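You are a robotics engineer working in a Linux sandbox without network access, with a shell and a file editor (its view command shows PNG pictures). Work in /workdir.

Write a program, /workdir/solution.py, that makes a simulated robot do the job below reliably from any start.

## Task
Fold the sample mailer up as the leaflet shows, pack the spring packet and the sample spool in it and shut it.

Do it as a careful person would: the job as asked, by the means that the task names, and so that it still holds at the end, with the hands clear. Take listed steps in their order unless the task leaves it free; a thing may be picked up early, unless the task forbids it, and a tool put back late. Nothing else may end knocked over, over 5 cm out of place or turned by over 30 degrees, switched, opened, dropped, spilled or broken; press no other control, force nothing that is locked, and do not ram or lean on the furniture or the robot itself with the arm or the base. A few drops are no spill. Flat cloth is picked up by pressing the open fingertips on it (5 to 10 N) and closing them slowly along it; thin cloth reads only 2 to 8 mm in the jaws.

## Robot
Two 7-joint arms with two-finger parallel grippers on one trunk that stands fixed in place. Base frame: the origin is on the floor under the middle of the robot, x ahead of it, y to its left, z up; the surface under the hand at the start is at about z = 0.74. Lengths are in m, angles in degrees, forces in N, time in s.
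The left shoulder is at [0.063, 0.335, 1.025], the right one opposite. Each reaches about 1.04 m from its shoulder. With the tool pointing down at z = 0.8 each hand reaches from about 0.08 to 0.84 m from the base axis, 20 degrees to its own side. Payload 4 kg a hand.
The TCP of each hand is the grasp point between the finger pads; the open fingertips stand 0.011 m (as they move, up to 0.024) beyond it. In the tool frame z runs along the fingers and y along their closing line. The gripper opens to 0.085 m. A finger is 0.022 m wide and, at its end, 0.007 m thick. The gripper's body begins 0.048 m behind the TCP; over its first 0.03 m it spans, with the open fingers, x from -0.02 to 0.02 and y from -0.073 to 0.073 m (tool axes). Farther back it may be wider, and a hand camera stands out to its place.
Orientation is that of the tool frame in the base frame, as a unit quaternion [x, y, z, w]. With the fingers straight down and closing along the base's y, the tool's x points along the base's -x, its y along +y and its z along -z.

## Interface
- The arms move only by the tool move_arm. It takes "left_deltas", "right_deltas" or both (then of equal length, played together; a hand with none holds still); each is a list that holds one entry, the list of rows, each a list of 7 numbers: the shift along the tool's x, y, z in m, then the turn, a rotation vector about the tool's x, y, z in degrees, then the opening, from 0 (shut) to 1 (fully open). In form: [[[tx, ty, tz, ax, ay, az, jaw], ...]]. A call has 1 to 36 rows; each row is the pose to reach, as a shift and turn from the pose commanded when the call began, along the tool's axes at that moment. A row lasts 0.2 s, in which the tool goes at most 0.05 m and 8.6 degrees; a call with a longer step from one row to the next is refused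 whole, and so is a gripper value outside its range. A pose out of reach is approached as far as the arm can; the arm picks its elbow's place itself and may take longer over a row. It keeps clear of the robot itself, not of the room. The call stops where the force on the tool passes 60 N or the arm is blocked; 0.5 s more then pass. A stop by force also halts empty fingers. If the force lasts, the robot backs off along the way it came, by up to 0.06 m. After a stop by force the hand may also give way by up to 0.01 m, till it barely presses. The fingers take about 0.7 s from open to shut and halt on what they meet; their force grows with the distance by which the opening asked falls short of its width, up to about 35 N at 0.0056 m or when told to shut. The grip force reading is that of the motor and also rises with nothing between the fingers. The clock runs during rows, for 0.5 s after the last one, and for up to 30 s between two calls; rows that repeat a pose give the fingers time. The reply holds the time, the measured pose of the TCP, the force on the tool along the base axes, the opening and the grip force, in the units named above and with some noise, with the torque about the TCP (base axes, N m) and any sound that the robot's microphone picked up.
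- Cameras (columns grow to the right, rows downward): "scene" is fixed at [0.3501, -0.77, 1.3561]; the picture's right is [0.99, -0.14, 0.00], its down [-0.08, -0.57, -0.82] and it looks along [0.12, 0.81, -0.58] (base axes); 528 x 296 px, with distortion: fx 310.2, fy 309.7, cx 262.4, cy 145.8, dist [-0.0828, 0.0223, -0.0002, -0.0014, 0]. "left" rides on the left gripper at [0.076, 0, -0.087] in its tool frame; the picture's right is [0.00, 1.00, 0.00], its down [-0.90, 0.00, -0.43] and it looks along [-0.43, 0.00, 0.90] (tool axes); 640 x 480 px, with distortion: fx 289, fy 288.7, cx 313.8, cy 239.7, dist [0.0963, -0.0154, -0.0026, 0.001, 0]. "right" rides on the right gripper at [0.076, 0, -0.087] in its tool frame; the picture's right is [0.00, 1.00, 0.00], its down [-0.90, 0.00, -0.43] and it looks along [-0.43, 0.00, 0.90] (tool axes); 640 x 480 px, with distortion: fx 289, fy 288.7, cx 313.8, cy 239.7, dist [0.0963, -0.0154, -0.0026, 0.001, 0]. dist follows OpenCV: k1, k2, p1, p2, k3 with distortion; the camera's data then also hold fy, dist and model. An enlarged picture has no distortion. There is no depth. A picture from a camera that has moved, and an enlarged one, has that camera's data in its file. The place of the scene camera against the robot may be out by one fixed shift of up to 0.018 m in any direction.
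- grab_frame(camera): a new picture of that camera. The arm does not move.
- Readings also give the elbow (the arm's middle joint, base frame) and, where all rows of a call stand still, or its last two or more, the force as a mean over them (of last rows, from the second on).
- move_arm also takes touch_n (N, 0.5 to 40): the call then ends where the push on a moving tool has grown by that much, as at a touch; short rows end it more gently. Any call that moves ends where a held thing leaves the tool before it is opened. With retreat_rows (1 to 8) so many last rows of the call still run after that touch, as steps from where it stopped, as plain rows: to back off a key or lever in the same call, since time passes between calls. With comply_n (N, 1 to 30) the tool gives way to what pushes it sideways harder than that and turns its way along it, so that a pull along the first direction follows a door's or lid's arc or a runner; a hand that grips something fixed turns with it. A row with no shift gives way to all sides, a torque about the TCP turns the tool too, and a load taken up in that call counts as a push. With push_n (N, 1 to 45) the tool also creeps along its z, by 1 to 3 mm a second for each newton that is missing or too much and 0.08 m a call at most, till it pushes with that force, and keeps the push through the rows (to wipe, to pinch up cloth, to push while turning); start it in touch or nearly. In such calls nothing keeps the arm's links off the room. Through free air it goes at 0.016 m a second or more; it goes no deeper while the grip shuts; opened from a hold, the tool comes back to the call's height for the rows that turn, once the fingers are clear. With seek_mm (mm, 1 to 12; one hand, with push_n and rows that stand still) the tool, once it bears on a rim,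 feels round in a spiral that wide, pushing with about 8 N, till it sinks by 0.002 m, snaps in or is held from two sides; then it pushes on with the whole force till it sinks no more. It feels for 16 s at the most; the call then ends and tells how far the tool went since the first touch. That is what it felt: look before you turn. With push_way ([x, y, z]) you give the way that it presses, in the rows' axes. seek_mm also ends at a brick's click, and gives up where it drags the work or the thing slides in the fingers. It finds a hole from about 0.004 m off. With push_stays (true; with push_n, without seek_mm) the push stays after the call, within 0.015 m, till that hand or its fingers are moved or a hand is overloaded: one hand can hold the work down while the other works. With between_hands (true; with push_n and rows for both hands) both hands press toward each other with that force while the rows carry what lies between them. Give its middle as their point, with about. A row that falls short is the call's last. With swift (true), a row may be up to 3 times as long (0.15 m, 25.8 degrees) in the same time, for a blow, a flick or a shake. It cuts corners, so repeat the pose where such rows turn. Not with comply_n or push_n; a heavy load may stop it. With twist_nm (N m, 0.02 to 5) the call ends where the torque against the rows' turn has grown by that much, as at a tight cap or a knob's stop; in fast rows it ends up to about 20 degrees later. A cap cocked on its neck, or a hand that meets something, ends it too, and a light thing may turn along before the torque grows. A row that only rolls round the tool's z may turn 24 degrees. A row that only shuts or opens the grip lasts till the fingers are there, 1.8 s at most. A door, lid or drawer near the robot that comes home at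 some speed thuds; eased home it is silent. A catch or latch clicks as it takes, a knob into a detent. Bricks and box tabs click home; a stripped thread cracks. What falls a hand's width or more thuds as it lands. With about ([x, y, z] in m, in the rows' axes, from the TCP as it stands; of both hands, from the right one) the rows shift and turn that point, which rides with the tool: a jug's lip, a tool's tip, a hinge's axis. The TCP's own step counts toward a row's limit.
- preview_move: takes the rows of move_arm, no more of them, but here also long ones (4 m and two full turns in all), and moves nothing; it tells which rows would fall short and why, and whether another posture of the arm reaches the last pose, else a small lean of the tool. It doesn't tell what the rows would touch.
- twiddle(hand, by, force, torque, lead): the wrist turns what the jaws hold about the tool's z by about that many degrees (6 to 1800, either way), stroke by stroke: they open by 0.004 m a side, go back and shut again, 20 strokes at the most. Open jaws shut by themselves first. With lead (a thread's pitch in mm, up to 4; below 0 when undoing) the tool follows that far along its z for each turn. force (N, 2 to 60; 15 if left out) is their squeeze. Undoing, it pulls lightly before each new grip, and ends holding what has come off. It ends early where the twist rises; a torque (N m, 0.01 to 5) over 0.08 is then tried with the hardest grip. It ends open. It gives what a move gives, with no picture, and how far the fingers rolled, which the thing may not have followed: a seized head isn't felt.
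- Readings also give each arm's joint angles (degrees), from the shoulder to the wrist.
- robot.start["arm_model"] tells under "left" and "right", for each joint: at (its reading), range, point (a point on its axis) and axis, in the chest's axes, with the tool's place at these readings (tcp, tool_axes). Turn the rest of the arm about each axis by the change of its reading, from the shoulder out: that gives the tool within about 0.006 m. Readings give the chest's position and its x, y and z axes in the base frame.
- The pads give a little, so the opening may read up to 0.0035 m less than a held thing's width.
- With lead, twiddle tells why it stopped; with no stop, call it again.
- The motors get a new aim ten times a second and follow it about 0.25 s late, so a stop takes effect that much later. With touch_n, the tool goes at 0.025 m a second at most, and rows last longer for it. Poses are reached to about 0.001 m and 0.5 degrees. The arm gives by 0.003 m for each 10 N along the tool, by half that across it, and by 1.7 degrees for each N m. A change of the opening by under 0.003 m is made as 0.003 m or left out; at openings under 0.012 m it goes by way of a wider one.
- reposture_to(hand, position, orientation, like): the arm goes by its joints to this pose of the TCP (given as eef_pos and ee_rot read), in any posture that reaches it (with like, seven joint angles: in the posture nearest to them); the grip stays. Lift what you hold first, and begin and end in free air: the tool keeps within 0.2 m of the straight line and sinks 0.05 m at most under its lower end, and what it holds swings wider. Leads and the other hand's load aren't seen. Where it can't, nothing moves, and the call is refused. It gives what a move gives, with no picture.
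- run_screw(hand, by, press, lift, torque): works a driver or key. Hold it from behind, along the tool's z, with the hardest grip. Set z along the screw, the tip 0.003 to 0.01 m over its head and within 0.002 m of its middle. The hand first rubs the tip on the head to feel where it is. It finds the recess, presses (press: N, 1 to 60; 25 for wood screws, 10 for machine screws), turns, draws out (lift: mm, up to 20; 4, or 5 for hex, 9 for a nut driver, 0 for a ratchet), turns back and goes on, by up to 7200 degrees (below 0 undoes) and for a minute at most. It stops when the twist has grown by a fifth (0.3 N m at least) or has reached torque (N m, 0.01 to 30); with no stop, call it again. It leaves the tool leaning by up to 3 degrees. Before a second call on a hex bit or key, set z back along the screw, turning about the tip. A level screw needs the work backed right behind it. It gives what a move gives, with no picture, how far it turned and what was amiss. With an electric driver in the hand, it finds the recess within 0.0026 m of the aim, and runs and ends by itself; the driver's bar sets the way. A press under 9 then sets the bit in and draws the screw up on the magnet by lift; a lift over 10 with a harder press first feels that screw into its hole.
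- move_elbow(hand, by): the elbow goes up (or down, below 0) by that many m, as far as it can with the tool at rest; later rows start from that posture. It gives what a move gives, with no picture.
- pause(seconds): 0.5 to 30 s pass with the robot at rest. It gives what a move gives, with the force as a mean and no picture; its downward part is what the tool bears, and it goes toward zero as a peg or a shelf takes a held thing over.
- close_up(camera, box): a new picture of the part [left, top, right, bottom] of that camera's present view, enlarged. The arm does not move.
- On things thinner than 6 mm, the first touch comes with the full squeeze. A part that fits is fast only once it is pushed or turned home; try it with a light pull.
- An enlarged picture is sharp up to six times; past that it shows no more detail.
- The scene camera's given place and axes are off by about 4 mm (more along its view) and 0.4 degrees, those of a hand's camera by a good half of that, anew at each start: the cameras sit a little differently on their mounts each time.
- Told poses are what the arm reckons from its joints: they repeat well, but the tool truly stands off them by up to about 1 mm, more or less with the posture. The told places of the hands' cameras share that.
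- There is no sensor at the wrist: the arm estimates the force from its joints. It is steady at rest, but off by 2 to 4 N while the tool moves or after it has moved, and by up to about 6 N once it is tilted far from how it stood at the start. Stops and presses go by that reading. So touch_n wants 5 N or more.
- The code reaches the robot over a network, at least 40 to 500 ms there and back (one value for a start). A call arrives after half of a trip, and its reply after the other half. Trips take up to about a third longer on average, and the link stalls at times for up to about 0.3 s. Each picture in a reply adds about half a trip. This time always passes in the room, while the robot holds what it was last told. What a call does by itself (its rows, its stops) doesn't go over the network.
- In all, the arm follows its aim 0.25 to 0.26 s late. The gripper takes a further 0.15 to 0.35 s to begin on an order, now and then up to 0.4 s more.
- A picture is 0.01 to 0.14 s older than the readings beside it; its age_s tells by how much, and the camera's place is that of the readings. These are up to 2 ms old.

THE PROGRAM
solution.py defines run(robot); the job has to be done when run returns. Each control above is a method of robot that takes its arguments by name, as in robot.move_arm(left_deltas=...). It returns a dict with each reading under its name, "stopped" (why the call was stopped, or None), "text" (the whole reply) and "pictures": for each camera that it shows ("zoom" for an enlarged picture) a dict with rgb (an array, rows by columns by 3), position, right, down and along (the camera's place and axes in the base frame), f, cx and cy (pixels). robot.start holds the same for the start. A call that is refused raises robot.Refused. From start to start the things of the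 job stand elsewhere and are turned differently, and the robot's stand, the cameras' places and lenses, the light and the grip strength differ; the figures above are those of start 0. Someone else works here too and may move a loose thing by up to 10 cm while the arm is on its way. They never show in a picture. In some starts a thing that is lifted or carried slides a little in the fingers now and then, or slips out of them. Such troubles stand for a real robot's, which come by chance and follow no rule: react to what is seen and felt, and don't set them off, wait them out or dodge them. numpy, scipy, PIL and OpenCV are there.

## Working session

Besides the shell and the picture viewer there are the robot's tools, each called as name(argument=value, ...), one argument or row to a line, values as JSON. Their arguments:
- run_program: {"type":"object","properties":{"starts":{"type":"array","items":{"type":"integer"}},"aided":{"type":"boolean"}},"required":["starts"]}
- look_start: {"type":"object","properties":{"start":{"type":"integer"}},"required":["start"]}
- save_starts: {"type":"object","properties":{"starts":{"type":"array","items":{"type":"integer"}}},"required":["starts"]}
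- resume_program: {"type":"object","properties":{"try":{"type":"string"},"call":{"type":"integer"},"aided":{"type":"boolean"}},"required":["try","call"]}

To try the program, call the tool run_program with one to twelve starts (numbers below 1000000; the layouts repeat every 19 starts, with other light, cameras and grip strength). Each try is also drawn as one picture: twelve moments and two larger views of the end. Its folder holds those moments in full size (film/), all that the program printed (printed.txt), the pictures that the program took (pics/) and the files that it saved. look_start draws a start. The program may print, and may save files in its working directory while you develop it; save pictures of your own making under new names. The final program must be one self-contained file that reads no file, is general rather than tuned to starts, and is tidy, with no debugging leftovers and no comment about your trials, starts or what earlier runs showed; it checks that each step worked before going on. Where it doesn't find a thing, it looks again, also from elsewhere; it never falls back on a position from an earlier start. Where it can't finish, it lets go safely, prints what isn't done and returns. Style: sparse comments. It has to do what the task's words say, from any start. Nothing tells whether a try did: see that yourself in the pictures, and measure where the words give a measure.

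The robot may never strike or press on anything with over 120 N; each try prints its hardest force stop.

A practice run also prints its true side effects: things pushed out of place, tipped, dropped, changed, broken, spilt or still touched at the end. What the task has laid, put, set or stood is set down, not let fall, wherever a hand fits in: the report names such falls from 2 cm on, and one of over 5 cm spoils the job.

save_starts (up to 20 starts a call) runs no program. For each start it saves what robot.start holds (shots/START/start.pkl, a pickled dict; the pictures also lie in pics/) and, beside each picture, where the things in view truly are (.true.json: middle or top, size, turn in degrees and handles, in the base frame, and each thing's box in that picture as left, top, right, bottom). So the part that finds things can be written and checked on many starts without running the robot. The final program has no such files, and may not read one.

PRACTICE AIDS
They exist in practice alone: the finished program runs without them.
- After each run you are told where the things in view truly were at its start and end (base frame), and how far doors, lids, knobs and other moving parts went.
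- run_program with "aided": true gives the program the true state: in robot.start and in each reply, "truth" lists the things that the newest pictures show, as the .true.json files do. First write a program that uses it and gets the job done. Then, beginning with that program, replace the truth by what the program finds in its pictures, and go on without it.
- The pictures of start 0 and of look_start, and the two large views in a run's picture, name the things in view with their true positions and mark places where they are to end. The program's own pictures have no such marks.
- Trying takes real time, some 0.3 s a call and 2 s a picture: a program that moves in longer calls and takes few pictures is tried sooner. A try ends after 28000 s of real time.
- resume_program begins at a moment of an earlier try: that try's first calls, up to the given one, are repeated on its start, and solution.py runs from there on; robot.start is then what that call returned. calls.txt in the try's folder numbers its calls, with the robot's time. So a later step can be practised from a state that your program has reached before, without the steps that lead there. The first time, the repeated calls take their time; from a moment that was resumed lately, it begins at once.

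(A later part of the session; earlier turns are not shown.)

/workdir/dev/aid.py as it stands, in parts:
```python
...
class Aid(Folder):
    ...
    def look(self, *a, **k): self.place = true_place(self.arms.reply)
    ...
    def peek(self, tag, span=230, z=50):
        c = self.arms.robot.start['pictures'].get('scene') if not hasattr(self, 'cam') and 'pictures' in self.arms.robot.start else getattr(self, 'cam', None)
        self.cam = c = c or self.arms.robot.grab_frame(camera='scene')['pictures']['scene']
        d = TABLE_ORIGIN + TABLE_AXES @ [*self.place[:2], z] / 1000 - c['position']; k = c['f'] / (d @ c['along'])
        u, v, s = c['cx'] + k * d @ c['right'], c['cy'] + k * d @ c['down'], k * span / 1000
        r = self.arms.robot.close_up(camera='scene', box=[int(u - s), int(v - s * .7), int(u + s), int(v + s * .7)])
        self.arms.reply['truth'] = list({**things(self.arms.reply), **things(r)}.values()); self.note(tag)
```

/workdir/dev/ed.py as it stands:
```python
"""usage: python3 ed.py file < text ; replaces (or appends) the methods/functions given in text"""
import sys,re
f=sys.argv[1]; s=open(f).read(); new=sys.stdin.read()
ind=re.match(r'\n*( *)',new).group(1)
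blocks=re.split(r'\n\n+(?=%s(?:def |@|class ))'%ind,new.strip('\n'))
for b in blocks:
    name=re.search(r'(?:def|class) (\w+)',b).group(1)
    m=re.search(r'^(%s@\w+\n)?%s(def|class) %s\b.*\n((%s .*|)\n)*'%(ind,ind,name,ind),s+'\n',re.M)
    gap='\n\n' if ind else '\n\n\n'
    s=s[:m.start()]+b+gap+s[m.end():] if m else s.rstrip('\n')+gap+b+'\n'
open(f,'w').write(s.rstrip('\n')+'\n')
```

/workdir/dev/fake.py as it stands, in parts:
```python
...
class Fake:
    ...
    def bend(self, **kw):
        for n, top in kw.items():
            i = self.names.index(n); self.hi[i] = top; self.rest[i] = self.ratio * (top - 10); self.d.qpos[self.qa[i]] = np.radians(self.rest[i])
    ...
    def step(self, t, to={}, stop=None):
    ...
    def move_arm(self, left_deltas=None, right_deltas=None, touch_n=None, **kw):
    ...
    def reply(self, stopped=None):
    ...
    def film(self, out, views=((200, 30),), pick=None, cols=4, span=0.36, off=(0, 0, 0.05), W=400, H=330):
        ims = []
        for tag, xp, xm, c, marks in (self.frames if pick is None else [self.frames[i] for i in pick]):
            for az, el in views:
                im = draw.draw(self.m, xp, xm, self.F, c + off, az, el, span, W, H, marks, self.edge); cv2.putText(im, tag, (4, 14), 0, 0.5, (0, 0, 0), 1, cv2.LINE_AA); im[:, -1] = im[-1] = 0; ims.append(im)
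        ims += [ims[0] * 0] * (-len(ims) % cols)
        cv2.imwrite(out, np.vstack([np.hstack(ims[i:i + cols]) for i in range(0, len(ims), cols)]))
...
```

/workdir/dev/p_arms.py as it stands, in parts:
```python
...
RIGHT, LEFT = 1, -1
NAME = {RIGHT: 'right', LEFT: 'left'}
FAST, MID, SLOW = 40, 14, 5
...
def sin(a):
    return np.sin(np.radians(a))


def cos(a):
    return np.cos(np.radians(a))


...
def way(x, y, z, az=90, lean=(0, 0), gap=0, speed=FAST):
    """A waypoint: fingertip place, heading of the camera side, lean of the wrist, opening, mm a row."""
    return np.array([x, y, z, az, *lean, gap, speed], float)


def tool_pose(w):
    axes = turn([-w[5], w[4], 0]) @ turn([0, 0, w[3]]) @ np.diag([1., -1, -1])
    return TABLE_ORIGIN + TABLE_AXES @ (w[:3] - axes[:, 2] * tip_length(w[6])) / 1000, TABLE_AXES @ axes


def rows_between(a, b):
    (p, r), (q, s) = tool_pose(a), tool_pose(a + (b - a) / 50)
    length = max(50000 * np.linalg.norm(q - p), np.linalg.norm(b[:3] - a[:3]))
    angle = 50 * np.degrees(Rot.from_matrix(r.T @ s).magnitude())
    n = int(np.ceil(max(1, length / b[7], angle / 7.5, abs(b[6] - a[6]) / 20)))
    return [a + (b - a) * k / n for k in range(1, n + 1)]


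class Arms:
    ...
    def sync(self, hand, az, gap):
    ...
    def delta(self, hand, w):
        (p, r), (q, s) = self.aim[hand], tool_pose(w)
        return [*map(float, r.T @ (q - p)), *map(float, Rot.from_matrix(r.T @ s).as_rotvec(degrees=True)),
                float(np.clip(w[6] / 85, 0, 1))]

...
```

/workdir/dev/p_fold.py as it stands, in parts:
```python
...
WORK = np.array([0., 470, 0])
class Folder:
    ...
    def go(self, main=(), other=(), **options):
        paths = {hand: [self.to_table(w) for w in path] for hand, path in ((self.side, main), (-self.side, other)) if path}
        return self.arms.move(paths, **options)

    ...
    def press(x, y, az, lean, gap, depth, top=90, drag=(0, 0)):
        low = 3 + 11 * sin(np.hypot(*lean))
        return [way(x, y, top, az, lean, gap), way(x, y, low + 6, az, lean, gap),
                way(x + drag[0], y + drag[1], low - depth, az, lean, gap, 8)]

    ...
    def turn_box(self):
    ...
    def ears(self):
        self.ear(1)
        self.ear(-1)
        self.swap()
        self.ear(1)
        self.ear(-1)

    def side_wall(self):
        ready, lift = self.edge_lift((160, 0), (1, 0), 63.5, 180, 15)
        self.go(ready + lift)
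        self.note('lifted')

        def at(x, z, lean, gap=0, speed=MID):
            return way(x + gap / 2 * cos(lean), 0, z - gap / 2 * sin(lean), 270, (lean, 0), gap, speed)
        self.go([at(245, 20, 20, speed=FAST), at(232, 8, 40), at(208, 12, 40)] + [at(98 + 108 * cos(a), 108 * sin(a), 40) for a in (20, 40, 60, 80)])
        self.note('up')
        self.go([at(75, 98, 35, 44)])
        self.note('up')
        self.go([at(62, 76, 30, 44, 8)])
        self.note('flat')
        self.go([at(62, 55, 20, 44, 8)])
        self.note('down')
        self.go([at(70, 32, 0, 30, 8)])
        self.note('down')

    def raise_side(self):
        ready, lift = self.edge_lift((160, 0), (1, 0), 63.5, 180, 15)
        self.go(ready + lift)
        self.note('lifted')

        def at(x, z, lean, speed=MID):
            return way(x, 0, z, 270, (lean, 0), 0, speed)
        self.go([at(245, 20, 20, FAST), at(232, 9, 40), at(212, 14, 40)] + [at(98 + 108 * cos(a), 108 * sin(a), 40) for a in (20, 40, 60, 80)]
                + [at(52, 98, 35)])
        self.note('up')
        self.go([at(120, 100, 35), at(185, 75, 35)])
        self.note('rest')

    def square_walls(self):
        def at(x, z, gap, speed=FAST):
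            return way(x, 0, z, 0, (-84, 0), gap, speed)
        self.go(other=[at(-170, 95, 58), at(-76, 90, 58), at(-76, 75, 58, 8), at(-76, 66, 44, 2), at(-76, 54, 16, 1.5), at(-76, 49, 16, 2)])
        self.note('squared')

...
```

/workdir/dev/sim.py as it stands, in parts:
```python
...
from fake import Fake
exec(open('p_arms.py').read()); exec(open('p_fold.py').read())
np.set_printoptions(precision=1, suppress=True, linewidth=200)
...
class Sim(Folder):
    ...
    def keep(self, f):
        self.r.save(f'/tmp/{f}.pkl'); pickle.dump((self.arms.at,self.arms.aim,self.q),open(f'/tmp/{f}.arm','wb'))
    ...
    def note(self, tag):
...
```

```bash
cd /workdir/dev
cat > t3.py <<'EOF'
exec(open('sim.py').read())
S=Sim('walls'); S.quiet=True; S.turn_box(); S.ears(); S.quiet=False
S.go(other=[way(-50, -56.5, 40, 180, (-25, 0), 50),way(-50, -56.5, 90, 180, (-25, 0), 50)]+S.press(-10, -5, 180, (-15, 0), 40, 23, drag=(4, -4)))
S.go([way(260,-20,70,180,(30,0))]); S.keep('ears')
EOF
time python3 t3.py
cat > t4.py <<'EOF'
exec(open('sim.py').read())
for depth,stiff in ((5,1),(9,1),(13,1),(9,0.6),(13,0.6),(6,1.5),(9,1.5)):
    S=Sim('ears',stiff=stiff); S.side=LEFT
    def arc(a, inset, speed=SLOW):
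        r=130.2-inset
        return way(93.3+11+r*cos(a),0,r*sin(a)+0.1*max(inset,0)-0.4,180,speed=speed)
    print('==',depth,stiff)
    S.go([arc(0,-8,FAST)+[0,0,14,0,0,0,0,0],arc(0,-8,8),arc(0,depth)]+[arc(a,depth,8) for a in (10,20)]); S.note('20')
    S.go([arc(a,depth,8) for a in (30,40)]); S.note('40')
    S.go([arc(a,depth,8) for a in (50,60,70)]); S.note('70')
    S.go([arc(45,-12,MID),arc(10,-12,MID)]); S.note('rest')
EOF
time python3 t4.py
```

```text
== 5 1
20 t=4 F=71 B=69 lfe=86 rfe=85 lbe=85 rbe=85 lO=10 lT=9 lI=9 K=44 off [ 0.1 -0.1 -0. ] tilt 0 peak 38 hands 999 arms 505  
      now base/R.a_pad:20 base/R.b_pad:18 lI/L.a_pad:3 lI/L.b_pad:3 | was 
40 t=6 F=71 B=69 lfe=86 rfe=85 lbe=85 rbe=85 lO=29 lT=11 lI=9 K=44 off [ 0.1 -0.2 -0. ] tilt 0 peak 38 hands 141 arms 491  
      now base/R.a_pad:20 base/R.b_pad:18 lI/L.a_pad:3 lI/L.b_pad:3 | was 
70 t=8 F=71 B=69 lfe=86 rfe=85 lbe=85 rbe=85 lO=59 lT=11 lI=9 K=44 off [ 0.2 -0.3 -0. ] tilt 0 peak 38 hands 68 arms 451  
      now base/R.a_pad:20 base/R.b_pad:18 lI/L.a_pad:4 lI/L.b_pad:4 | was 
rest t=11 F=71 B=69 lfe=86 rfe=85 lbe=85 rbe=85 lO=26 lT=1 K=44 off [ 0.1 -0.3 -0. ] tilt 0 peak 38 hands 74 arms 461  
      now base/R.a_pad:19 base/R.b_pad:18 | was lI/L.a_pad:3 lI/L.b_pad:3
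== 9 1
20 t=4 F=71 B=69 lfe=86 rfe=85 lbe=85 rbe=85 lO=6 lT=14 lI=13 K=44 off [ 0.2 -0.1 -0. ] tilt 0 peak 38 hands 185 arms 501  
      now base/R.a_pad:20 base/R.b_pad:18 lI/L.a_pad:5 lI/L.b_pad:5 | was 
40 t=6 F=71 B=69 lfe=86 rfe=85 lbe=85 rbe=85 lO=2 lT=15 lI=2 K=44 off [ 0.2 -0.2 -0. ] tilt 0 peak 38 hands 105 arms 488  
      now base/R.a_pad:20 base/R.b_pad:18 | was lI/L.a_pad:4 lI/L.b_pad:4
70 t=8 F=71 B=69 lfe=86 rfe=85 lbe=85 rbe=85 lO=2 lT=15 lI=2 K=44 off [ 0.1 -0.3 -0. ] tilt 0 peak 38 hands 62 arms 448  
      now base/R.a_pad:20 base/R.b_pad:18 | was 
rest t=12 F=71 B=69 lfe=86 rfe=85 lbe=85 rbe=85 lO=2 lT=15 lI=2 K=44 off [ 0.  -0.3 -0.1] tilt 0 peak 38 hands 69 arms 459  
      now base/R.a_pad:19 base/R.b_pad:18 | was 
== 13 1
20 t=4 F=71 B=69 lfe=86 rfe=85 lbe=85 rbe=85 lT=26 lI=13 K=44 off [ 1.  -0.3 -0.1] tilt 0 peak 38 hands 181 arms 497  
      now base/R.a_pad:20 base/R.b_pad:18 lI/L.a_pad:4 lI/L.b_pad:4 | was L.a_pad/table:6 L.b_pad/table:7 lI/L.a_pad:10 lI/L.b_pad:10
40 t=6 F=71 B=69 lfe=86 rfe=85 lbe=85 rbe=85 lT=15 lI=3 K=44 off [ 0.9 -0.3 -0.1] tilt 0 peak 38 hands 102 arms 484  
      now base/R.a_pad:20 base/R.b_pad:18 | was lI/L.a_pad:3 lI/L.b_pad:3
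70 t=9 F=71 B=69 lfe=86 rfe=85 lbe=85 rbe=85 lT=15 lI=3 K=44 off [ 0.9 -0.4 -0.1] tilt 0 peak 38 hands 60 arms 446  
      now base/R.a_pad:20 base/R.b_pad:18 | was 
rest t=12 F=71 B=69 lfe=86 rfe=85 lbe=85 rbe=85 lT=15 lI=3 K=44 off [ 0.8 -0.5 -0.1] tilt 0 peak 38 hands 68 arms 457  
      now base/R.a_pad:19 base/R.b_pad:18 | was 
== 9 0.6
20 t=4 F=71 B=66 lfe=86 rfe=85 lbe=85 rbe=85 lO=1 lT=22 lI=17 K=44 off [ 0.1 -0.1 -0. ] tilt 0 peak 38 hands 183 arms 501  
      now base/R.a_pad:20 base/R.b_pad:18 lI/L.a_pad:2 lI/L.b_pad:2 | was lI/L.a_pad:7 lI/L.b_pad:7
40 t=6 F=71 B=66 lfe=86 rfe=85 lbe=85 rbe=85 lO=2 lT=13 lI=4 K=44 off [ 0.1 -0.2 -0. ] tilt 0 peak 38 hands 105 arms 488  
      now base/R.a_pad:20 base/R.b_pad:18 | was lI/L.a_pad:2 lI/L.b_pad:2
70 t=8 F=71 B=66 lfe=86 rfe=85 lbe=85 rbe=85 lO=2 lT=13 lI=4 K=44 off [ 0.  -0.3 -0. ] tilt 0 peak 38 hands 62 arms 448  
      now base/R.a_pad:20 base/R.b_pad:18 | was 
rest t=12 F=71 B=66 lfe=86 rfe=85 lbe=85 rbe=85 lO=2 lT=13 lI=4 K=44 off [-0.1 -0.3 -0.1] tilt 0 peak 38 hands 69 arms 459  
      now base/R.a_pad:19 base/R.b_pad:18 | was 
== 13 0.6
20 t=4 F=71 B=66 lfe=86 rfe=85 lbe=85 rbe=85 lT=7 lI=36 K=44 off [ 0.9 -0.3 -0.1] tilt 0 peak 38 hands 180 arms 497  
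      now base/R.a_pad:20 base/R.b_pad:18 lI/L.a_pad:4 lI/L.b_pad:3 | was L.a_pad/table:6 L.b_pad/table:7 lI/L.a_pad:10 lI/L.b_pad:10
40 t=6 F=71 B=66 lfe=86 rfe=85 lbe=85 rbe=85 lT=2 lI=17 K=44 off [ 0.9 -0.3 -0.1] tilt 0 peak 38 hands 102 arms 484  
      now base/R.a_pad:20 base/R.b_pad:18 | was lI/L.a_pad:2 lI/L.b_pad:1
70 t=9 F=71 B=66 lfe=86 rfe=85 lbe=85 rbe=85 lT=2 lI=17 K=44 off [ 0.8 -0.4 -0.1] tilt 0 peak 38 hands 60 arms 446  
      now base/R.a_pad:20 base/R.b_pad:18 | was 
rest t=12 F=71 B=66 lfe=86 rfe=85 lbe=85 rbe=85 lT=2 lI=17 K=44 off [ 0.7 -0.5 -0.1] tilt 0 peak 38 hands 79 arms 457  
      now base/R.a_pad:19 base/R.b_pad:18 | was 
== 6 1.5
20 t=4 F=71 B=70 lfe=86 rfe=85 lbe=85 rbe=85 lO=11 lT=9 lI=8 K=44 off [ 0.1 -0.1 -0. ] tilt 0 peak 38 hands 999 arms 504  
      now base/R.a_pad:20 base/R.b_pad:18 lI/L.a_pad:4 lI/L.b_pad:4 | was 
40 t=6 F=71 B=70 lfe=86 rfe=85 lbe=85 rbe=85 lO=31 lT=8 lI=7 K=44 off [ 0.2 -0.2 -0. ] tilt 0 peak 38 hands 141 arms 491  
      now base/R.a_pad:20 base/R.b_pad:18 lI/L.a_pad:4 lI/L.b_pad:4 | was 
70 t=8 F=71 B=70 lfe=86 rfe=85 lbe=85 rbe=85 lO=61 lT=8 lI=7 K=44 off [ 0.3 -0.3 -0. ] tilt 0 peak 38 hands 68 arms 450  
      now base/R.a_pad:20 base/R.b_pad:18 lI/L.a_pad:5 lI/L.b_pad:5 | was 
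rest t=11 F=71 B=70 lfe=86 rfe=85 lbe=85 rbe=85 lO=27 K=44 off [ 0.3 -0.3 -0. ] tilt 0 peak 38 hands 75 arms 460  
      now base/R.a_pad:19 base/R.b_pad:18 | was lI/L.a_pad:4 lI/L.b_pad:4
== 9 1.5
20 t=4 F=71 B=70 lfe=86 rfe=85 lbe=85 rbe=85 lO=9 lT=11 lI=10 K=44 off [ 0.2 -0.1 -0. ] tilt 0 peak 38 hands 187 arms 501  
      now base/R.a_pad:20 base/R.b_pad:18 lI/L.a_pad:6 lI/L.b_pad:6 | was 
40 t=6 F=71 B=70 lfe=86 rfe=85 lbe=85 rbe=85 lO=17 lT=36 lI=8 K=44 off [ 0.3 -0.2 -0. ] tilt 0 peak 38 hands 106 arms 488  
      now base/R.a_pad:20 base/R.b_pad:18 lI/L.a_pad:1 lI/L.b_pad:1 | was lI/L.a_pad:6 lI/L.b_pad:6
70 t=8 F=71 B=70 lfe=86 rfe=85 lbe=85 rbe=85 lO=48 lT=35 lI=8 K=44 off [ 0.3 -0.3 -0. ] tilt 0 peak 38 hands 66 arms 448  
      now base/R.a_pad:20 base/R.b_pad:18 lI/L.a_pad:1 lI/L.b_pad:1 | was 
rest t=12 F=71 B=70 lfe=86 rfe=85 lbe=85 rbe=85 lO=20 lT=15 lI=2 K=44 off [ 0.2 -0.3 -0.1] tilt 0 peak 38 hands 71 arms 459  
      now base/R.a_pad:19 base/R.b_pad:18 | was lI/L.a_pad:1 lI/L.b_pad:1
real	0m4.648s
user	0m4.145s
sys	0m0.212s

real	0m5.908s
user	0m5.937s
sys	0m0.111s
```

```bash
cd /workdir/dev; python3 - <<'EOF'
import re
s=open('p_fold.py').read()
a=s.index('    def side_wall(self):'); b=s.index('    def raise_side(self):')
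open('p_fold.py','w').write(s[:a]+s[b:])
EOF
python3 ed.py p_fold.py <<'EOF'
    def raise_side(self):
        def at(x, z, lean, speed=MID):
            return way(x, -22, z, 270, (lean, 0), 0, speed)

        def hold(y, z, gap=0, speed=MID):
            return way(-50, y, z, 180, (-25, 0), gap, speed)
        self.go([at(255, 60, 55, FAST), at(245, 11, 55, FAST)], [hold(-48, 85)])
        self.go([at(211, 10, 55)])
        self.note('under')
        self.go(other=[hold(-56.5, 40), hold(-56.5, 30, speed=SLOW)])
        self.note('lowered')
        self.go([at(95 + 112 * cos(a) + 7 * sin(a), 112 * sin(a) - 6 * cos(a), 50) for a in (20, 40, 60, 80, 92)])
        self.note('up')
        self.go([at(150, 95, 45), at(195, 65, 40)])
        self.note('rest')
        self.go(other=[hold(-56.5, 40), hold(-58, 40, 20), hold(-66, 40, 50), hold(-66, 40, 50), hold(-66, 95, 50, FAST), way(-150, -20, 110, 90, (-40, 0), 58)])
        self.note('free')

    def roll(self):
        def at(x, z, lean, gap, speed=8):
            return way(x - gap / 2 * cos(lean), 0, z + gap / 2 * sin(lean), 270, (lean, 0), gap, speed)
        self.go([at(150, 90, 40, 0, MID), at(115, 96, 40, 0, MID), at(145, 59, 40, 56, MID), at(120, 57, 40, 56)])
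        self.note('break')
        self.go([at(95, 50, 40, 56)])
        self.note('flat')
        self.go([at(94, 46, 25, 44, 4)])
        self.note('down')
        self.go([at(94, 36, 10, 36, 4)])
        self.note('down')
        self.go([at(94.5, 27, 0, 22, 4)])
        self.note('down')
        self.go([at(94.5, 25, 0, 8, 1)])
        self.note('shut')
EOF
cat > t3.py <<'EOF'
exec(open('sim.py').read())
S=Sim('walls'); S.quiet=True; S.turn_box(); S.ears(); S.quiet=False; S.keep('ears')
EOF
python3 t3.py
cat > t4.py <<'EOF'
exec(open('sim.py').read())
S=Sim('ears'); S.side=LEFT; S.place=WORK.copy()
S.raise_side(); S.square_walls(); S.roll(); S.keep('one')
S.r.film('/tmp/f.png',views=((170,20),),span=0.5,off=(0,0.03,0.06),cols=4,W=400,H=260)
EOF
python3 t4.py
```

```text
under t=5 F=68 B=65 lfe=86 rfe=85 lbe=85 rbe=85 lO=1 K=44 off [3.8 3.6 0.2] tilt 22 peak 5 hands 999 arms 605  
      now F/R.a_pad:34 F/R.b_pad:34 lI/L.b_finger:4 | was 
lowered t=7 F=89 B=69 lfe=86 rfe=85 lbe=85 rbe=85 lO=9 lT=5 lI=5 K=44 off [ 1.9  1.6 -0.8] tilt 0 peak 15 hands 999 arms 593  
      now F/R.a_pad:34 F/R.b_pad:35 lI/L.b_finger:2 | was 
up t=10 F=89 B=69 lfe=89 rfe=85 lbe=88 rbe=85 lO=86 lT=4 lI=3 K=44 off [ 1.9  1.6 -0.8] tilt 0 peak 15 hands 999 arms 450  
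      now F/R.a_pad:34 F/R.b_pad:35 lI/L.a_pad:1 | was lI/L.b_finger:4
rest t=12 F=89 B=69 lfe=86 rfe=85 lbe=85 rbe=85 lO=40 K=44 off [ 1.7  1.5 -0.7] tilt 0 peak 13 hands 999 arms 458  
      now F/R.a_pad:34 F/R.b_pad:35 | was lI/L.a_pad:1
free t=17 F=71 B=69 lfe=86 rfe=85 lbe=85 rbe=85 lO=40 K=44 off [ 0.8  5.9 -0.1] tilt 0 peak 1 hands 999 arms 505  
      now  | was F/R.a_pad:34 F/R.b_pad:34
squared t=25 F=91 B=75 lfe=86 rfe=83 lbe=85 rbe=83 lO=40 K=44 off [ 0.7  5.8 -0.2] tilt 0 peak 25 hands 999 arms 690  
      now rfe/R.b_finger:19 rbe/R.a_finger:8 | was rfe/R.b_pad:9
break t=28 F=90 B=75 lfe=90 rfe=86 lbe=91 rbe=84 lO=91 lT=23 lI=8 K=44 off [ 0.8  5.6 -0.2] tilt 1 peak 25 hands 999 arms 662  
      now lO/lfe:5 rfe/R.b_finger:18 rbe/R.a_finger:9 lI/L.b_pad:5 | was lI/L.b_finger:1
flat t=29 F=90 B=76 lfe=90 rfe=86 lbe=94 rbe=83 lO=91 lT=56 lI=7 K=44 off [ 0.8  5.5 -0.2] tilt 0 peak 24 hands 999 arms 636  
      now lO/lfe:2 rfe/R.b_finger:18 rbe/R.a_finger:9 lI/L.b_pad:3 | was 
down t=31 F=90 B=76 lfe=90 rfe=86 lbe=100 rbe=83 lO=90 lT=75 lI=15 K=44 off [ 0.8  5.5 -0.2] tilt 0 peak 24 hands 999 arms 583  
      now lO/lfe:1 rfe/R.b_finger:20 lT/lbe:14 rbe/R.a_finger:7 lI/L.b_pad:6 | was 
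down t=32 F=90 B=77 lfe=90 rfe=87 lbe=95 rbe=83 lO=90 lT=68 lI=65 K=44 off [ 0.8  5.4 -0.3] tilt 0 peak 24 hands 999 arms 515  
      now rfe/R.b_finger:18 lT/lbe:8 lI/lbe:5 rbe/R.a_finger:8 lO/L.a_pad:2 lI/L.b_pad:4 | was lO/L.a_pad:5 lI/L.b_pad:7
down t=34 F=89 B=77 lfe=89 rfe=88 lbe=89 rbe=83 lO=89 lT=65 lI=98 K=44 off [ 0.8  5.4 -0.3] tilt 0 peak 24 hands 999 arms 468  
      now rfe/R.b_finger:19 lT/lbe:22 lI/lbe:10 rbe/R.a_finger:7 lO/L.a_pad:4 lI/L.b_pad:4 | was lO/L.a_pad:7 lI/L.b_pad:8
shut t=36 F=89 B=78 lfe=89 rfe=89 lbe=90 rbe=83 lO=90 lT=65 lI=115 K=44 off [ 0.8  5.3 -0.3] tilt 0 peak 24 hands 999 arms 469  
      now lO/lfe:1 lI/lfe:11 rfe/R.b_finger:21 lT/lbe:61 lI/lbe:21 rbe/R.a_finger:6 lO/L.a_pad:12 lI/L.b_pad:9 | was lI/L.b_pad:17
```

View /tmp/f.png

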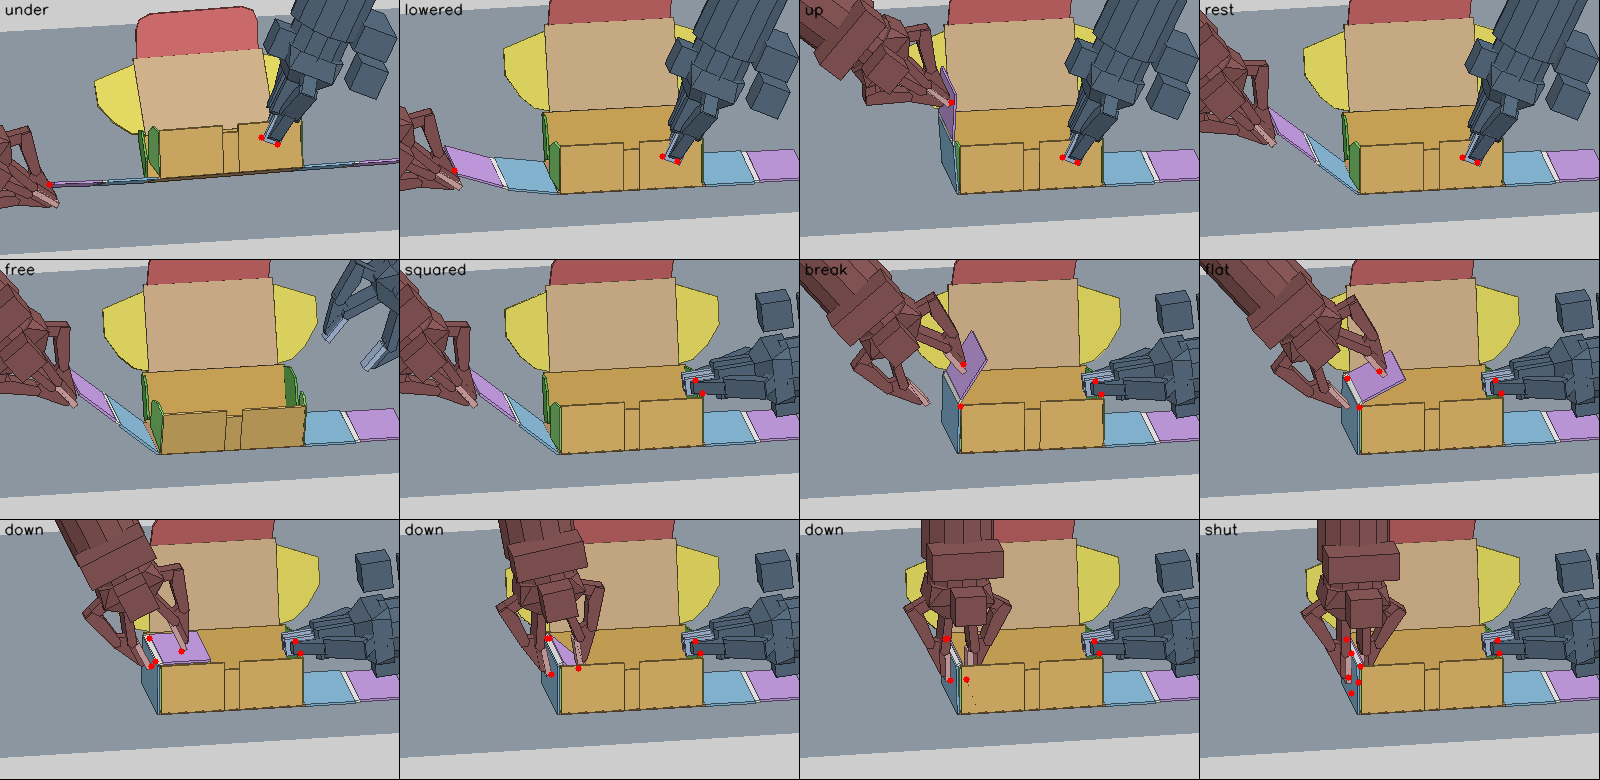

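```bash
cd /workdir/dev; python3 ed.py p_fold.py <<'EOF'
    def raise_side(self):
        def at(x, z, lean, speed=MID):
            return way(x, -22, z, 270, (lean, 0), 0, speed)

        def hold(y, z, gap=0, speed=MID, lean=0):
            return way(-50, y, z, 180 - lean * 0.22, (-25, -lean), gap, speed)
        self.go([at(255, 60, 55, FAST), at(245, 11, 55, FAST)], [hold(-48, 90)])
        self.go([at(213, 9, 55)])
        self.note('under')
        self.go(other=[hold(-56.5, 40), hold(-56.5, 30, speed=SLOW)])
        self.note('lowered')
        self.go([at(95 + 112 * cos(a) + 7 * sin(a), 112 * sin(a) - 6 * cos(a), 50) for a in (20, 40, 60, 80, 92)])
        self.note('up')
        self.go([at(150, 95, 45), at(195, 65, 40)])
        self.note('rest')
        self.go(other=[hold(-69.5, 35, lean=20), hold(-69.5, 37, 44, lean=20), hold(-69.5, 37, 44, lean=20), hold(-90, 95, 44, FAST, 20), way(-150, -20, 110, 90, (-40, 0), 58)])
        self.note('free')
EOF
cat > t4.py <<'EOF'
exec(open('sim.py').read())
S=Sim('ears'); S.side=LEFT; S.place=WORK.copy()
S.raise_side(); S.look(); S.square_walls(); S.roll(); S.keep('one')
EOF
python3 t4.py | tail -18
cat > e7.py <<'EOF'
def run(robot):
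    S = Aid(robot); S.side=LEFT; S.place=WORK.copy(); S.arms.at[RIGHT][6]=0; S.arms.sync(RIGHT,0,0); S.note('begin')
    S.raise_side(); S.peek('free'); S.look(); S.square_walls(); S.roll()
    S.go([way(90,0,25,270,gap=0)]*3); S.note('squeeze')
    S.go([way(90,0,25,270,gap=40)]*3); S.note('open')
EOF
cat p_arms.py p_fold.py aid.py e7.py > ../solution.py
```

```text
rest t=12 F=89 B=69 lfe=86 rfe=85 lbe=85 rbe=85 lO=41 K=44 off [ 0.4  1.3 -0.4] tilt 0 peak 13 hands 999 arms 458  
      now F/R.a_pad:34 F/R.b_pad:35 | was 
free t=17 F=71 B=69 lfe=86 rfe=85 lbe=85 rbe=85 lO=41 K=44 off [ 0.4  1.  -0.5] tilt 0 peak 9 hands 999 arms 509  
      now  | was F/R.a_pad:34 F/R.b_pad:35
squared t=25 F=88 B=87 lfe=86 rfe=83 lbe=85 rbe=82 lO=41 K=44 off [-0.  0.  0.] tilt 0 peak 22 hands 999 arms 690  
      now rfe/R.b_finger:12 rbe/R.a_finger:12 | was rbe/R.a_pad:5 rfe/R.b_pad:5
break t=28 F=88 B=86 lfe=91 rfe=85 lbe=91 rbe=83 lO=91 lT=24 lI=8 rO=1 K=44 off [-0.  0.  0.] tilt 1 peak 22 hands 999 arms 662  
      now lO/lfe:3 rfe/R.b_finger:12 lO/lbe:2 rbe/R.a_finger:12 lI/L.b_pad:5 | was lI/L.b_finger:1
flat t=30 F=88 B=87 lfe=90 rfe=84 lbe=90 rbe=82 lO=91 lT=57 lI=7 K=44 off [-0.  0.  0.] tilt 0 peak 22 hands 999 arms 636  
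      now lO/lfe:1 rfe/R.b_finger:12 lO/lbe:2 rbe/R.a_finger:12 lI/L.b_pad:3 | was lI/L.b_pad:6
down t=31 F=88 B=87 lfe=90 rfe=85 lbe=90 rbe=83 lO=90 lT=84 lI=7 K=44 off [0. 0. 0.] tilt 0 peak 22 hands 999 arms 583  
      now lO/lfe:1 rfe/R.b_finger:12 lO/lbe:1 rbe/R.a_finger:12 lO/L.a_pad:1 lI/L.b_pad:3 | was 
down t=33 F=88 B=87 lfe=90 rfe=85 lbe=90 rbe=83 lO=91 lT=109 lI=14 K=44 off [0. 0. 0.] tilt 0 peak 22 hands 999 arms 515  
      now lO/lfe:3 lT/lfe:9 rfe/R.b_finger:12 lO/lbe:4 lT/lbe:13 rbe/R.a_finger:12 lO/L.a_pad:2 lI/L.b_pad:6 | was 
down t=34 F=88 B=86 lfe=90 rfe=86 lbe=90 rbe=83 lO=90 lT=107 lI=55 L=-3 K=41 off [0. 0. 0.] tilt 0 peak 22 hands 999 arms 468  
      now lT/lfe:2 rfe/R.b_finger:11 K/L.wrist:1 lT/lbe:3 rbe/R.a_finger:13 lO/L.a_pad:3 lI/L.b_pad:3 | was lO/L.a_pad:6 lI/L.b_pad:7
shut t=36 F=87 B=86 lfe=89 rfe=86 lbe=89 rbe=84 lO=89 lT=102 lI=79 L=-2 K=42 off [0.  0.1 0. ] tilt 0 peak 22 hands 999 arms 469 LOCK 
      now base/lI:4 lO/lfe:1 lI/lfe:4 rfe/R.b_finger:11 lI/lbe:2 rbe/R.a_finger:13 lO/L.a_pad:13 lI/L.b_pad:13 | was 
```

resume_program(
  try="020_start0",
  call=40,
  aided=true,
)

```text
start 0: the program ran to its end; ended at 210 s after 18 calls; force stops 0; side effects: sm box right front ear is still touched; sm box right back ear is still touched; sm box left inner is still touched; picture: runs/023_start0/film.png
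truly, at the start (base frame, m): sample mailer middle [0.497, 0.06, 0.741], turned 152.0 degrees; spring packet middle [0.429, -0.32, 0.749], turned 64.0 degrees; sample mailer inside top [0.495, 0.056, 0.743], turned 152.0 degrees; sample spool middle [0.4, 0.337, 0.749], turned -89.0 degrees; sample mailer left lid wing middle [0.509, -0.144, 0.741], turned to 0.0 degrees (shut 90.0, open 0.0); sample mailer right front ear middle [0.435, 0.19, 0.741], turned to -0.0 degrees (shut 90.0, open 0.0); sample mailer left back ear middle [0.559, -0.07, 0.741], turned to 0.0 degrees (shut 90.0, open 0.0); sample mailer lid middle [0.416, -0.095, 0.741], turned to -0.0 degrees (shut 90.0, open 0.0); sample mailer front wall middle [0.538, 0.138, 0.741], turned to 0.0 degrees (shut 90.0, open 0.0); sample mailer tuck flap middle [0.378, -0.168, 0.741], turned to -0.0 degrees (shut 90.0, open 0.0); sample mailer back wall middle [0.456, -0.018, 0.741], turned to -0.0 degrees (shut 90.0, open 0.0); sample mailer left outer wall middle [0.608, 0.002, 0.741], turned to -0.0 degrees (shut 90.0, open 0.0); sample mailer left wall top middle [0.639, -0.014, 0.741], turned to 0.0 degrees (shut 90.0, open 0.0); sample mailer left inner wall middle [0.669, -0.03, 0.741], turned to 0.0 degrees (shut 90.0, open 0.0); sample mailer right outer wall middle [0.386, 0.118, 0.741], turned to -0.0 degrees (shut 90.0, open 0.0); sample mailer left front ear middle [0.639, 0.083, 0.741], turned to -0.0 degrees (shut 90.0, open 0.0)
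truly, at the end (base frame, m): sample mailer middle [0.473, -0.001, 0.741], turned -90.0 degrees; spring packet middle [0.417, -0.32, 0.749], turned 66.0 degrees; sample mailer inside top [0.477, -0.001, 0.743], turned -90.0 degrees; sample spool middle [0.4, 0.337, 0.749], turned -89.0 degrees; sample mailer left outer wall middle [0.472, 0.093, 0.773], turned to 88.9 degrees (shut 90.0, open 0.0); sample mailer left inner wall middle [0.472, 0.077, 0.779], turned to 102.2 degrees (shut 90.0, open 0.0); sample mailer left wall top middle [0.472, 0.091, 0.806], turned to 57.6 degrees (shut 90.0, open 0.0); sample mailer left front ear middle [0.44, 0.089, 0.772], turned to 89.4 degrees (shut 90.0, open 0.0); sample mailer left back ear middle [0.508, 0.09, 0.775], turned to 89.3 degrees (shut 90.0, open 0.0); sample mailer right front ear middle [0.441, -0.09, 0.772], turned to 91.5 degrees (shut 90.0, open 0.0); sample mailer right back ear middle [0.509, -0.089, 0.775], turned to 92.4 degrees (shut 90.0, open 0.0); sample mailer right outer wall middle [0.473, -0.126, 0.742], turned to 0.1 degrees (shut 90.0, open 0.0); sample mailer right wall top middle [0.473, -0.161, 0.742], turned to 1.2 degrees (shut 90.0, open 0.0); sample mailer right lid wing middle [0.548, -0.106, 0.858], turned to 0.4 degrees (shut 90.0, open 0.0); sample mailer left lid wing middle [0.547, 0.105, 0.858], turned to 0.2 degrees (shut 90.0, open 0.0); sample mailer front wall middle [0.415, -0.001, 0.773], turned to 88.2 degrees (shut 90.0, open 0.0)
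truly, parts that move: sample mailer left lid wing turns from 90 (shut) to 0 (open) degrees: 0 at the start, 0 to 0.2 on the way, 0.2 at the end; sample mailer right front ear turns from 90 (shut) to 0 (open) degrees: -0 at the start, -0 to 91.6 on the way, 91.5 at the end; sample mailer left back ear turns from 90 (shut) to 0 (open) degrees: 0 at the start, -1 to 167 on the way, 89.3 at the end; sample mailer lid turns from 90 (shut) to 0 (open) degrees: -0 at the start, -0.5 to -0 on the way, -0.5 at the end; sample mailer front wall turns from 90 (shut) to 0 (open) degrees: 0 at the start, 0 to 92.4 on the way, 88.2 at the end; sample mailer tuck flap turns from 90 (shut) to 0 (open) degrees: -0 at the start, -0 to -0 on the way, -0 at the end; sample mailer back wall turns from 90 (shut) to 0 (open) degrees: -0 at the start, -0 to 86 on the way, 83.1 at the end; sample mailer left outer wall turns from 90 (shut) to 0 (open) degrees: -0 at the start, -0 to 90.4 on the way, 88.9 at the end
.3
up t=171 F=90 B=59 lfe=89 rfe=91 lbe=91 rbe=92 lO=85 lT=7 lI=6 rT=1 off [-0.8  0.7 -0.2] tilt 0 FL 1 1 1 FR 4 -4 25 | qL -47 75 -80 116 46 32 136 qR 18 36 -5 119 -55 25 -61 gaps 0.0 3.3
rest t=173 F=90 B=59 lfe=89 rfe=91 lbe=91 rbe=92 lO=39 lT=1 lI=1 rT=1 off [-0.8  0.8  0. ] tilt 0 FL 4 0 0 FR 4 -4 25 | qL -54 74 -78 115 48 41 142 qR 18 36 -5 119 -55 25 -61 gaps 0.0 3.3
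free t=179 F=68 lfe=89 rfe=91 lbe=91 rbe=92 lO=39 lT=1 lI=1 rT=1 off [-0.2  2.1 -0. ] tilt 0 FL 3 -1 0 FR -1 0 0 | qL -54 74 -78 115 48 41 141 qR -39 48 -53 115 -7 31 4 gaps 0.0 58.7
free t=179 F=68 lfe=89 rfe=91 lbe=91 rbe=92 lO=39 lT=1 lI=1 rT=1 off [-0.2  2.1 -0. ] tilt 0 FL 3 -1 0 FR -1 0 0 | qL -54 74 -78 115 48 41 141 qR -39 48 -53 115 -7 31 4 gaps 0.0 58.7
squared t=187 F=92 B=83 lfe=89 rfe=90 rbe=92 lO=39 lT=1 lI=1 rT=1 off [0.3 0.6 0.5] tilt 0 FL 3 -1 0 FR 2 0 22 | qL -54 74 -78 115 48 41 141 qR -55 115 -78 102 28 39 92 gaps 0.0 12.8
break t=191 lfe=90 rfe=90 lbe=91 rbe=92 lO=90 lT=18 lI=12 rT=1 off [0.1 0.6 0.4] tilt 0 FL 0 1 1 FR 2 0 22 | qL -39 70 -74 112 49 33 131 qR -55 115 -78 102 28 39 92 gaps 57.2 13.2
flat t=192 lfe=90 rfe=90 lbe=91 rbe=92 lO=90 lT=49 lI=12 rT=1 off [0.1 0.6 0.4] tilt 0 FL -1 1 3 FR 2 0 22 | qL -34 69 -72 111 50 30 128 qR -55 115 -78 102 28 39 92 gaps 58.3 13.2
down t=194 F=92 lfe=90 rfe=90 lbe=91 rbe=92 lO=90 lT=68 lI=24 rT=1 off [0.3 0.6 0.5] tilt 0 FL -4 -1 9 FR 2 0 22 | qL -23 58 -65 108 50 37 118 qR -55 115 -78 102 28 39 92 gaps 44.0 13.2
down t=196 F=91 lfe=90 rfe=91 lbe=91 rbe=93 lO=90 lT=68 lI=63 rT=1 off [0.3 0.6 0.5] tilt 0 FL -2 0 6 FR -1 2 23 | qL -8 54 -57 102 51 48 110 qR -55 115 -78 102 28 39 92 gaps 35.6 13.6
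   ! 197.9 stopped in row 4 (left hand): the held thing left the tool; the commanded pose is now the measured one
down t=199 F=88 lfe=90 rfe=92 lbe=90 rbe=92 lO=89 lT=67 lI=94 rT=1 off [0.7 0.6 0.4] tilt 0 FL 1 1 4 FR 0 -1 3 | qL 0 54 -52 97 51 56 108 qR -55 115 -78 102 28 39 92 gaps 22.4 13.2
shut t=202 F=88 lfe=90 rfe=92 lbe=90 rbe=92 lO=90 lT=66 lI=114 rT=1 off [0.9 0.5 0.2] tilt 0 FL 1 -1 4 FR 1 -1 3 | qL 0 54 -52 98 52 55 107 qR -55 115 -78 102 28 39 92 gaps 9.2 13.2
squeeze t=208 F=88 lfe=90 rfe=92 lbe=90 rbe=92 lO=90 lT=66 lI=114 rT=1 off [0.9 0.5 0.2] tilt 0 FL 2 0 4 FR 0 -1 2 | qL 0 54 -52 98 52 55 107 qR -55 115 -78 102 28 39 92 gaps 9.2 12.8
open t=210 F=88 lfe=89 rfe=92 lbe=89 rbe=92 lO=89 lT=58 lI=102 rT=1 off [0.9 0.5 0.2] tilt 0 FL 2 0 2 FR 0 -1 3 | qL 0 54 -52 98 52 54 107 qR -55 115 -78 102 28 39 92 gaps 40.0 13.2
```

```bash
cd /workdir; grep -h -i -E "reach|commanded|blocked|short" runs/*/printed.txt | cut -c1-420 | sed 's/[0-9.]\+/N/g' | sort | uniq -c | sort -rn | head -20
```

```text
      5    ! N stopped in row N (left hand): the held thing left the tool; the commanded pose is now the measured one
      3 STOPPED stopped in row N (right hand): the force on the tool changed by as much as was asked; the commanded pose now lies on the row's line, as far along as the tool got
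      2 push -N N t=N  ([N, -N, N], -N, N) FL [-N, -N, N] FR [-N, -N, N] right hand out of reach, approached as far as the arm can: row N (row N: joint N, N at its end (N is at the shoulder); short by N m and N degrees)
      2 STOPPED stopped in row N (left hand): the held thing left the tool; the commanded pose is now the measured one
      2    ! N stopped in row N (right hand): the held thing left the tool; the commanded pose is now the measured one
      1 under t=N  ([N, -N, N], -N, N) FL [-N, N, N] FR [-N, -N, N] right hand out of reach, approached as far as the arm can: row N (row N: joint N at its end (N is at the shoulder); short by N m and N degrees)
      1 stopped in row N (left hand): the force on the tool changed by as much as was asked; the commanded pose now lies on the row's line, as far along as the tool got
      1 right hand out of reach, approached as far as the arm can: row N (row N: joint N at its end (N is at the shoulder); short by N m and N degrees)
      1 hold t=N  ([N, -N, N], -N, N) FL [-N, -N, N] FR [-N, -N, N] left hand out of reach, approached as far as the arm can: row N (row N: joint N at its end (N is at the shoulder); short by N m and N degrees)
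      1 STOPPED stopped in row N (right hand): the force on the tool passed its limit at N N (the readings are from after the stop); the commanded pose is now the measured one
      1 STOPPED stopped in row N (left hand): the force on the tool changed by as much as was asked; the commanded pose now lies on the row's line, as far along as the tool got
```

```bash
cd /workdir/dev; python3 ed.py p_arms.py <<'EOF'
    def move(self, paths, **options):
        """Plays waypoint lists {hand: [...]} together; returns why it stopped early, or None."""
        rows = {hand: [r for a, b in zip([self.at[hand]] + path, path) for r in rows_between(a, b)]
                for hand, path in paths.items()}
        while rows:
            count = min(36, max(map(len, rows.values())))
            part = {hand: [r[min(k, len(r) - 1)] for k in range(count)] for hand, r in rows.items()}
            deltas = {NAME[hand] + '_deltas': [[self.delta(hand, w) for w in r]] for hand, r in part.items()}
            self.reply = self.robot.move_arm(**deltas, **options)
            why = self.reply['stopped']
            row = re.search(r'row (\d+)', why or '')
            count = int(np.clip(int(row.group(1)), 1, count)) if row else count
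            for hand, r in part.items():
                self.at[hand], self.aim[hand] = r[count - 1], tool_pose(r[count - 1])
            rows = {hand: r[count:] for hand, r in rows.items() if r[count:]}
            for hand, w in list(self.at.items()):
                if why or NAME[hand] + ' hand out of reach' in self.reply['text']:
                    self.sync(hand, w[3], w[6])
                    if why or hand in rows:
                        rows[hand] = rows_between(self.at[hand], np.r_[w[:7], FAST]) + rows.get(hand, [])
            if why and 'left the tool' not in why:
                return why
        return None
EOF
python3 ed.py p_fold.py <<'EOF'
    def square_walls(self):
        def at(x, z, gap, speed=FAST):
            return way(x, 0, z, 0, (-84, 0), gap, speed)
        self.go(other=[at(-170, 95, 58), at(-76, 90, 58), at(-76, 75, 58, 8), at(-76, 66, 44, 2), at(-76, 54, 16, 1.5), at(-76, 45, 4, 3), at(-76, 45, 4)])
        self.note('stops')
        self.go(other=[at(-76, 45, 12), at(-76, 45, 12)])
        self.note('squared')
EOF
cat > t4.py <<'EOF'
exec(open('sim.py').read())
S=Sim('ears'); S.side=LEFT; S.place=WORK.copy(); S.quiet=True
S.raise_side(); S.keep('raised')
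EOF
python3 t4.py
cat > t5.py <<'EOF'
exec(open('sim.py').read())
for err,st,B in (((0,0,0),1,125),((0,2,0),1,125),((0,-2,0),1,125),((0,0,0),0.6,125),((0,0,0),1.5,125),((0,0,0),1,110)):
    print('==',err,st,B)
    S=Sim('raised',err=err,stiff=st); S.side=LEFT; S.r.bend(B=B); S.r.step(.3); S.note('0'); S.look(); S.square_walls()
EOF
python3 t5.py | grep -v '^      now  |' | cut -c1-170
```

```text
== (0, 0, 0) 1 125
0 t=1 F=71 B=59 lfe=86 rfe=85 lbe=85 rbe=85 lO=41 K=44 off [-0. -0. -0.] tilt 0 peak 0 hands 999 arms 999  
stops t=9 F=90 B=85 lfe=86 rfe=82 lbe=85 rbe=82 lO=41 K=44 off [-0.1  0.1  0. ] tilt 0 peak 23 hands 999 arms 380  
      now rfe/R.b_finger:12 rbe/R.a_finger:15 | was rbe/R.a_pad:1 rfe/R.b_pad:4
squared t=10 F=86 B=81 lfe=86 rfe=81 lbe=85 rbe=81 lO=41 K=44 off [-0.2  0.1  0. ] tilt 0 peak 27 hands 999 arms 449  
      now rfe/R.b_finger:14 rbe/R.a_finger:17 | was 
== (0, 2, 0) 1 125
0 t=1 F=71 B=59 lfe=86 rfe=85 lbe=85 rbe=85 lO=41 K=44 off [-0. -0. -0.] tilt 0 peak 0 hands 999 arms 999  
stops t=9 F=92 B=89 lfe=88 rfe=83 lbe=85 rbe=82 lO=41 K=44 off [0.  0.9 0.3] tilt 0 peak 22 hands 999 arms 380  
      now rfe/R.b_finger:11 rbe/R.a_finger:14 | was rbe/R.a_pad:9 rfe/R.b_pad:4
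squared t=10 F=88 B=85 lfe=86 rfe=83 lbe=85 rbe=81 lO=41 K=44 off [-0.   0.9  0.3] tilt 0 peak 27 hands 999 arms 449  
      now rfe/R.b_finger:13 rbe/R.a_finger:17 | was 
== (0, -2, 0) 1 125
0 t=1 F=71 B=59 lfe=86 rfe=85 lbe=85 rbe=85 lO=41 K=44 off [-0. -0. -0.] tilt 0 peak 0 hands 999 arms 999  
stops t=9 F=92 B=83 lfe=89 rfe=83 lbe=85 rbe=82 lO=41 K=44 off [-0.1  0.   0. ] tilt 0 peak 24 hands 999 arms 380  
      now base/lfe:2 rfe/R.b_finger:15 rbe/R.a_finger:11 | was rfe/R.b_pad:4
squared t=10 F=88 B=79 lfe=86 rfe=83 lbe=85 rbe=82 lO=41 K=44 off [-0.1  0.   0. ] tilt 0 peak 28 hands 999 arms 450  
      now rfe/R.b_finger:16 rbe/R.a_finger:15 | was 
== (0, 0, 0) 0.6 125
0 t=1 F=71 B=55 lfe=86 rfe=85 lbe=85 rbe=85 lO=40 K=44 off [-0. -0. -0.] tilt 0 peak 0 hands 999 arms 999  
stops t=9 F=90 B=83 lfe=86 rfe=81 lbe=85 rbe=81 lO=40 K=44 off [-0.1  0.1  0. ] tilt 0 peak 24 hands 999 arms 380  
      now rfe/R.b_finger:12 rbe/R.a_finger:15 | was rbe/R.a_back:3 rfe/R.b_pad:4
squared t=10 F=86 B=79 lfe=86 rfe=82 lbe=85 rbe=81 lO=40 K=44 off [-0.2  0.2  0. ] tilt 0 peak 28 hands 999 arms 449  
      now rfe/R.b_finger:15 rbe/R.a_finger:17 | was 
== (0, 0, 0) 1.5 125
0 t=1 F=71 B=61 lfe=86 rfe=85 lbe=85 rbe=85 lO=41 K=44 off [-0.  0.  0.] tilt 0 peak 0 hands 999 arms 999  
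stops t=9 F=92 B=88 lfe=88 rfe=84 lbe=85 rbe=83 lO=41 K=44 off [-0.   0.2  0.1] tilt 0 peak 22 hands 999 arms 380  
      now rfe/R.b_finger:12 rbe/R.a_finger:13 | was rbe/R.a_pad:8 rfe/R.b_pad:5
squared t=10 F=88 B=84 lfe=86 rfe=83 lbe=85 rbe=82 lO=41 K=44 off [-0.1  0.2  0.1] tilt 0 peak 27 hands 999 arms 449  
      now rfe/R.b_finger:14 rbe/R.a_finger:16 | was 
== (0, 0, 0) 1 110
0 t=1 F=71 B=50 lfe=86 rfe=85 lbe=85 rbe=85 lO=41 K=44 off [-0. -0. -0.] tilt 0 peak 0 hands 999 arms 999  
stops t=9 F=93 B=50 lfe=88 rfe=85 lbe=85 rbe=85 lO=41 K=44 off [-0.  -3.6 -1.2] tilt 0 peak 16 hands 999 arms 380  
      now base/lfe:5 base/rfe:2 rO/rfe:2 rfe/R.b_finger:14 | was rbe/R.a_finger:2 rfe/R.b_pad:5
squared t=10 F=91 B=46 lfe=87 rfe=84 lbe=85 rbe=84 lO=41 K=44 off [-0.1 -4.3 -1.3] tilt 0 peak 18 hands 999 arms 449  
      now rfe/R.b_finger:13 rbe/R.a_finger:7 | was 
```

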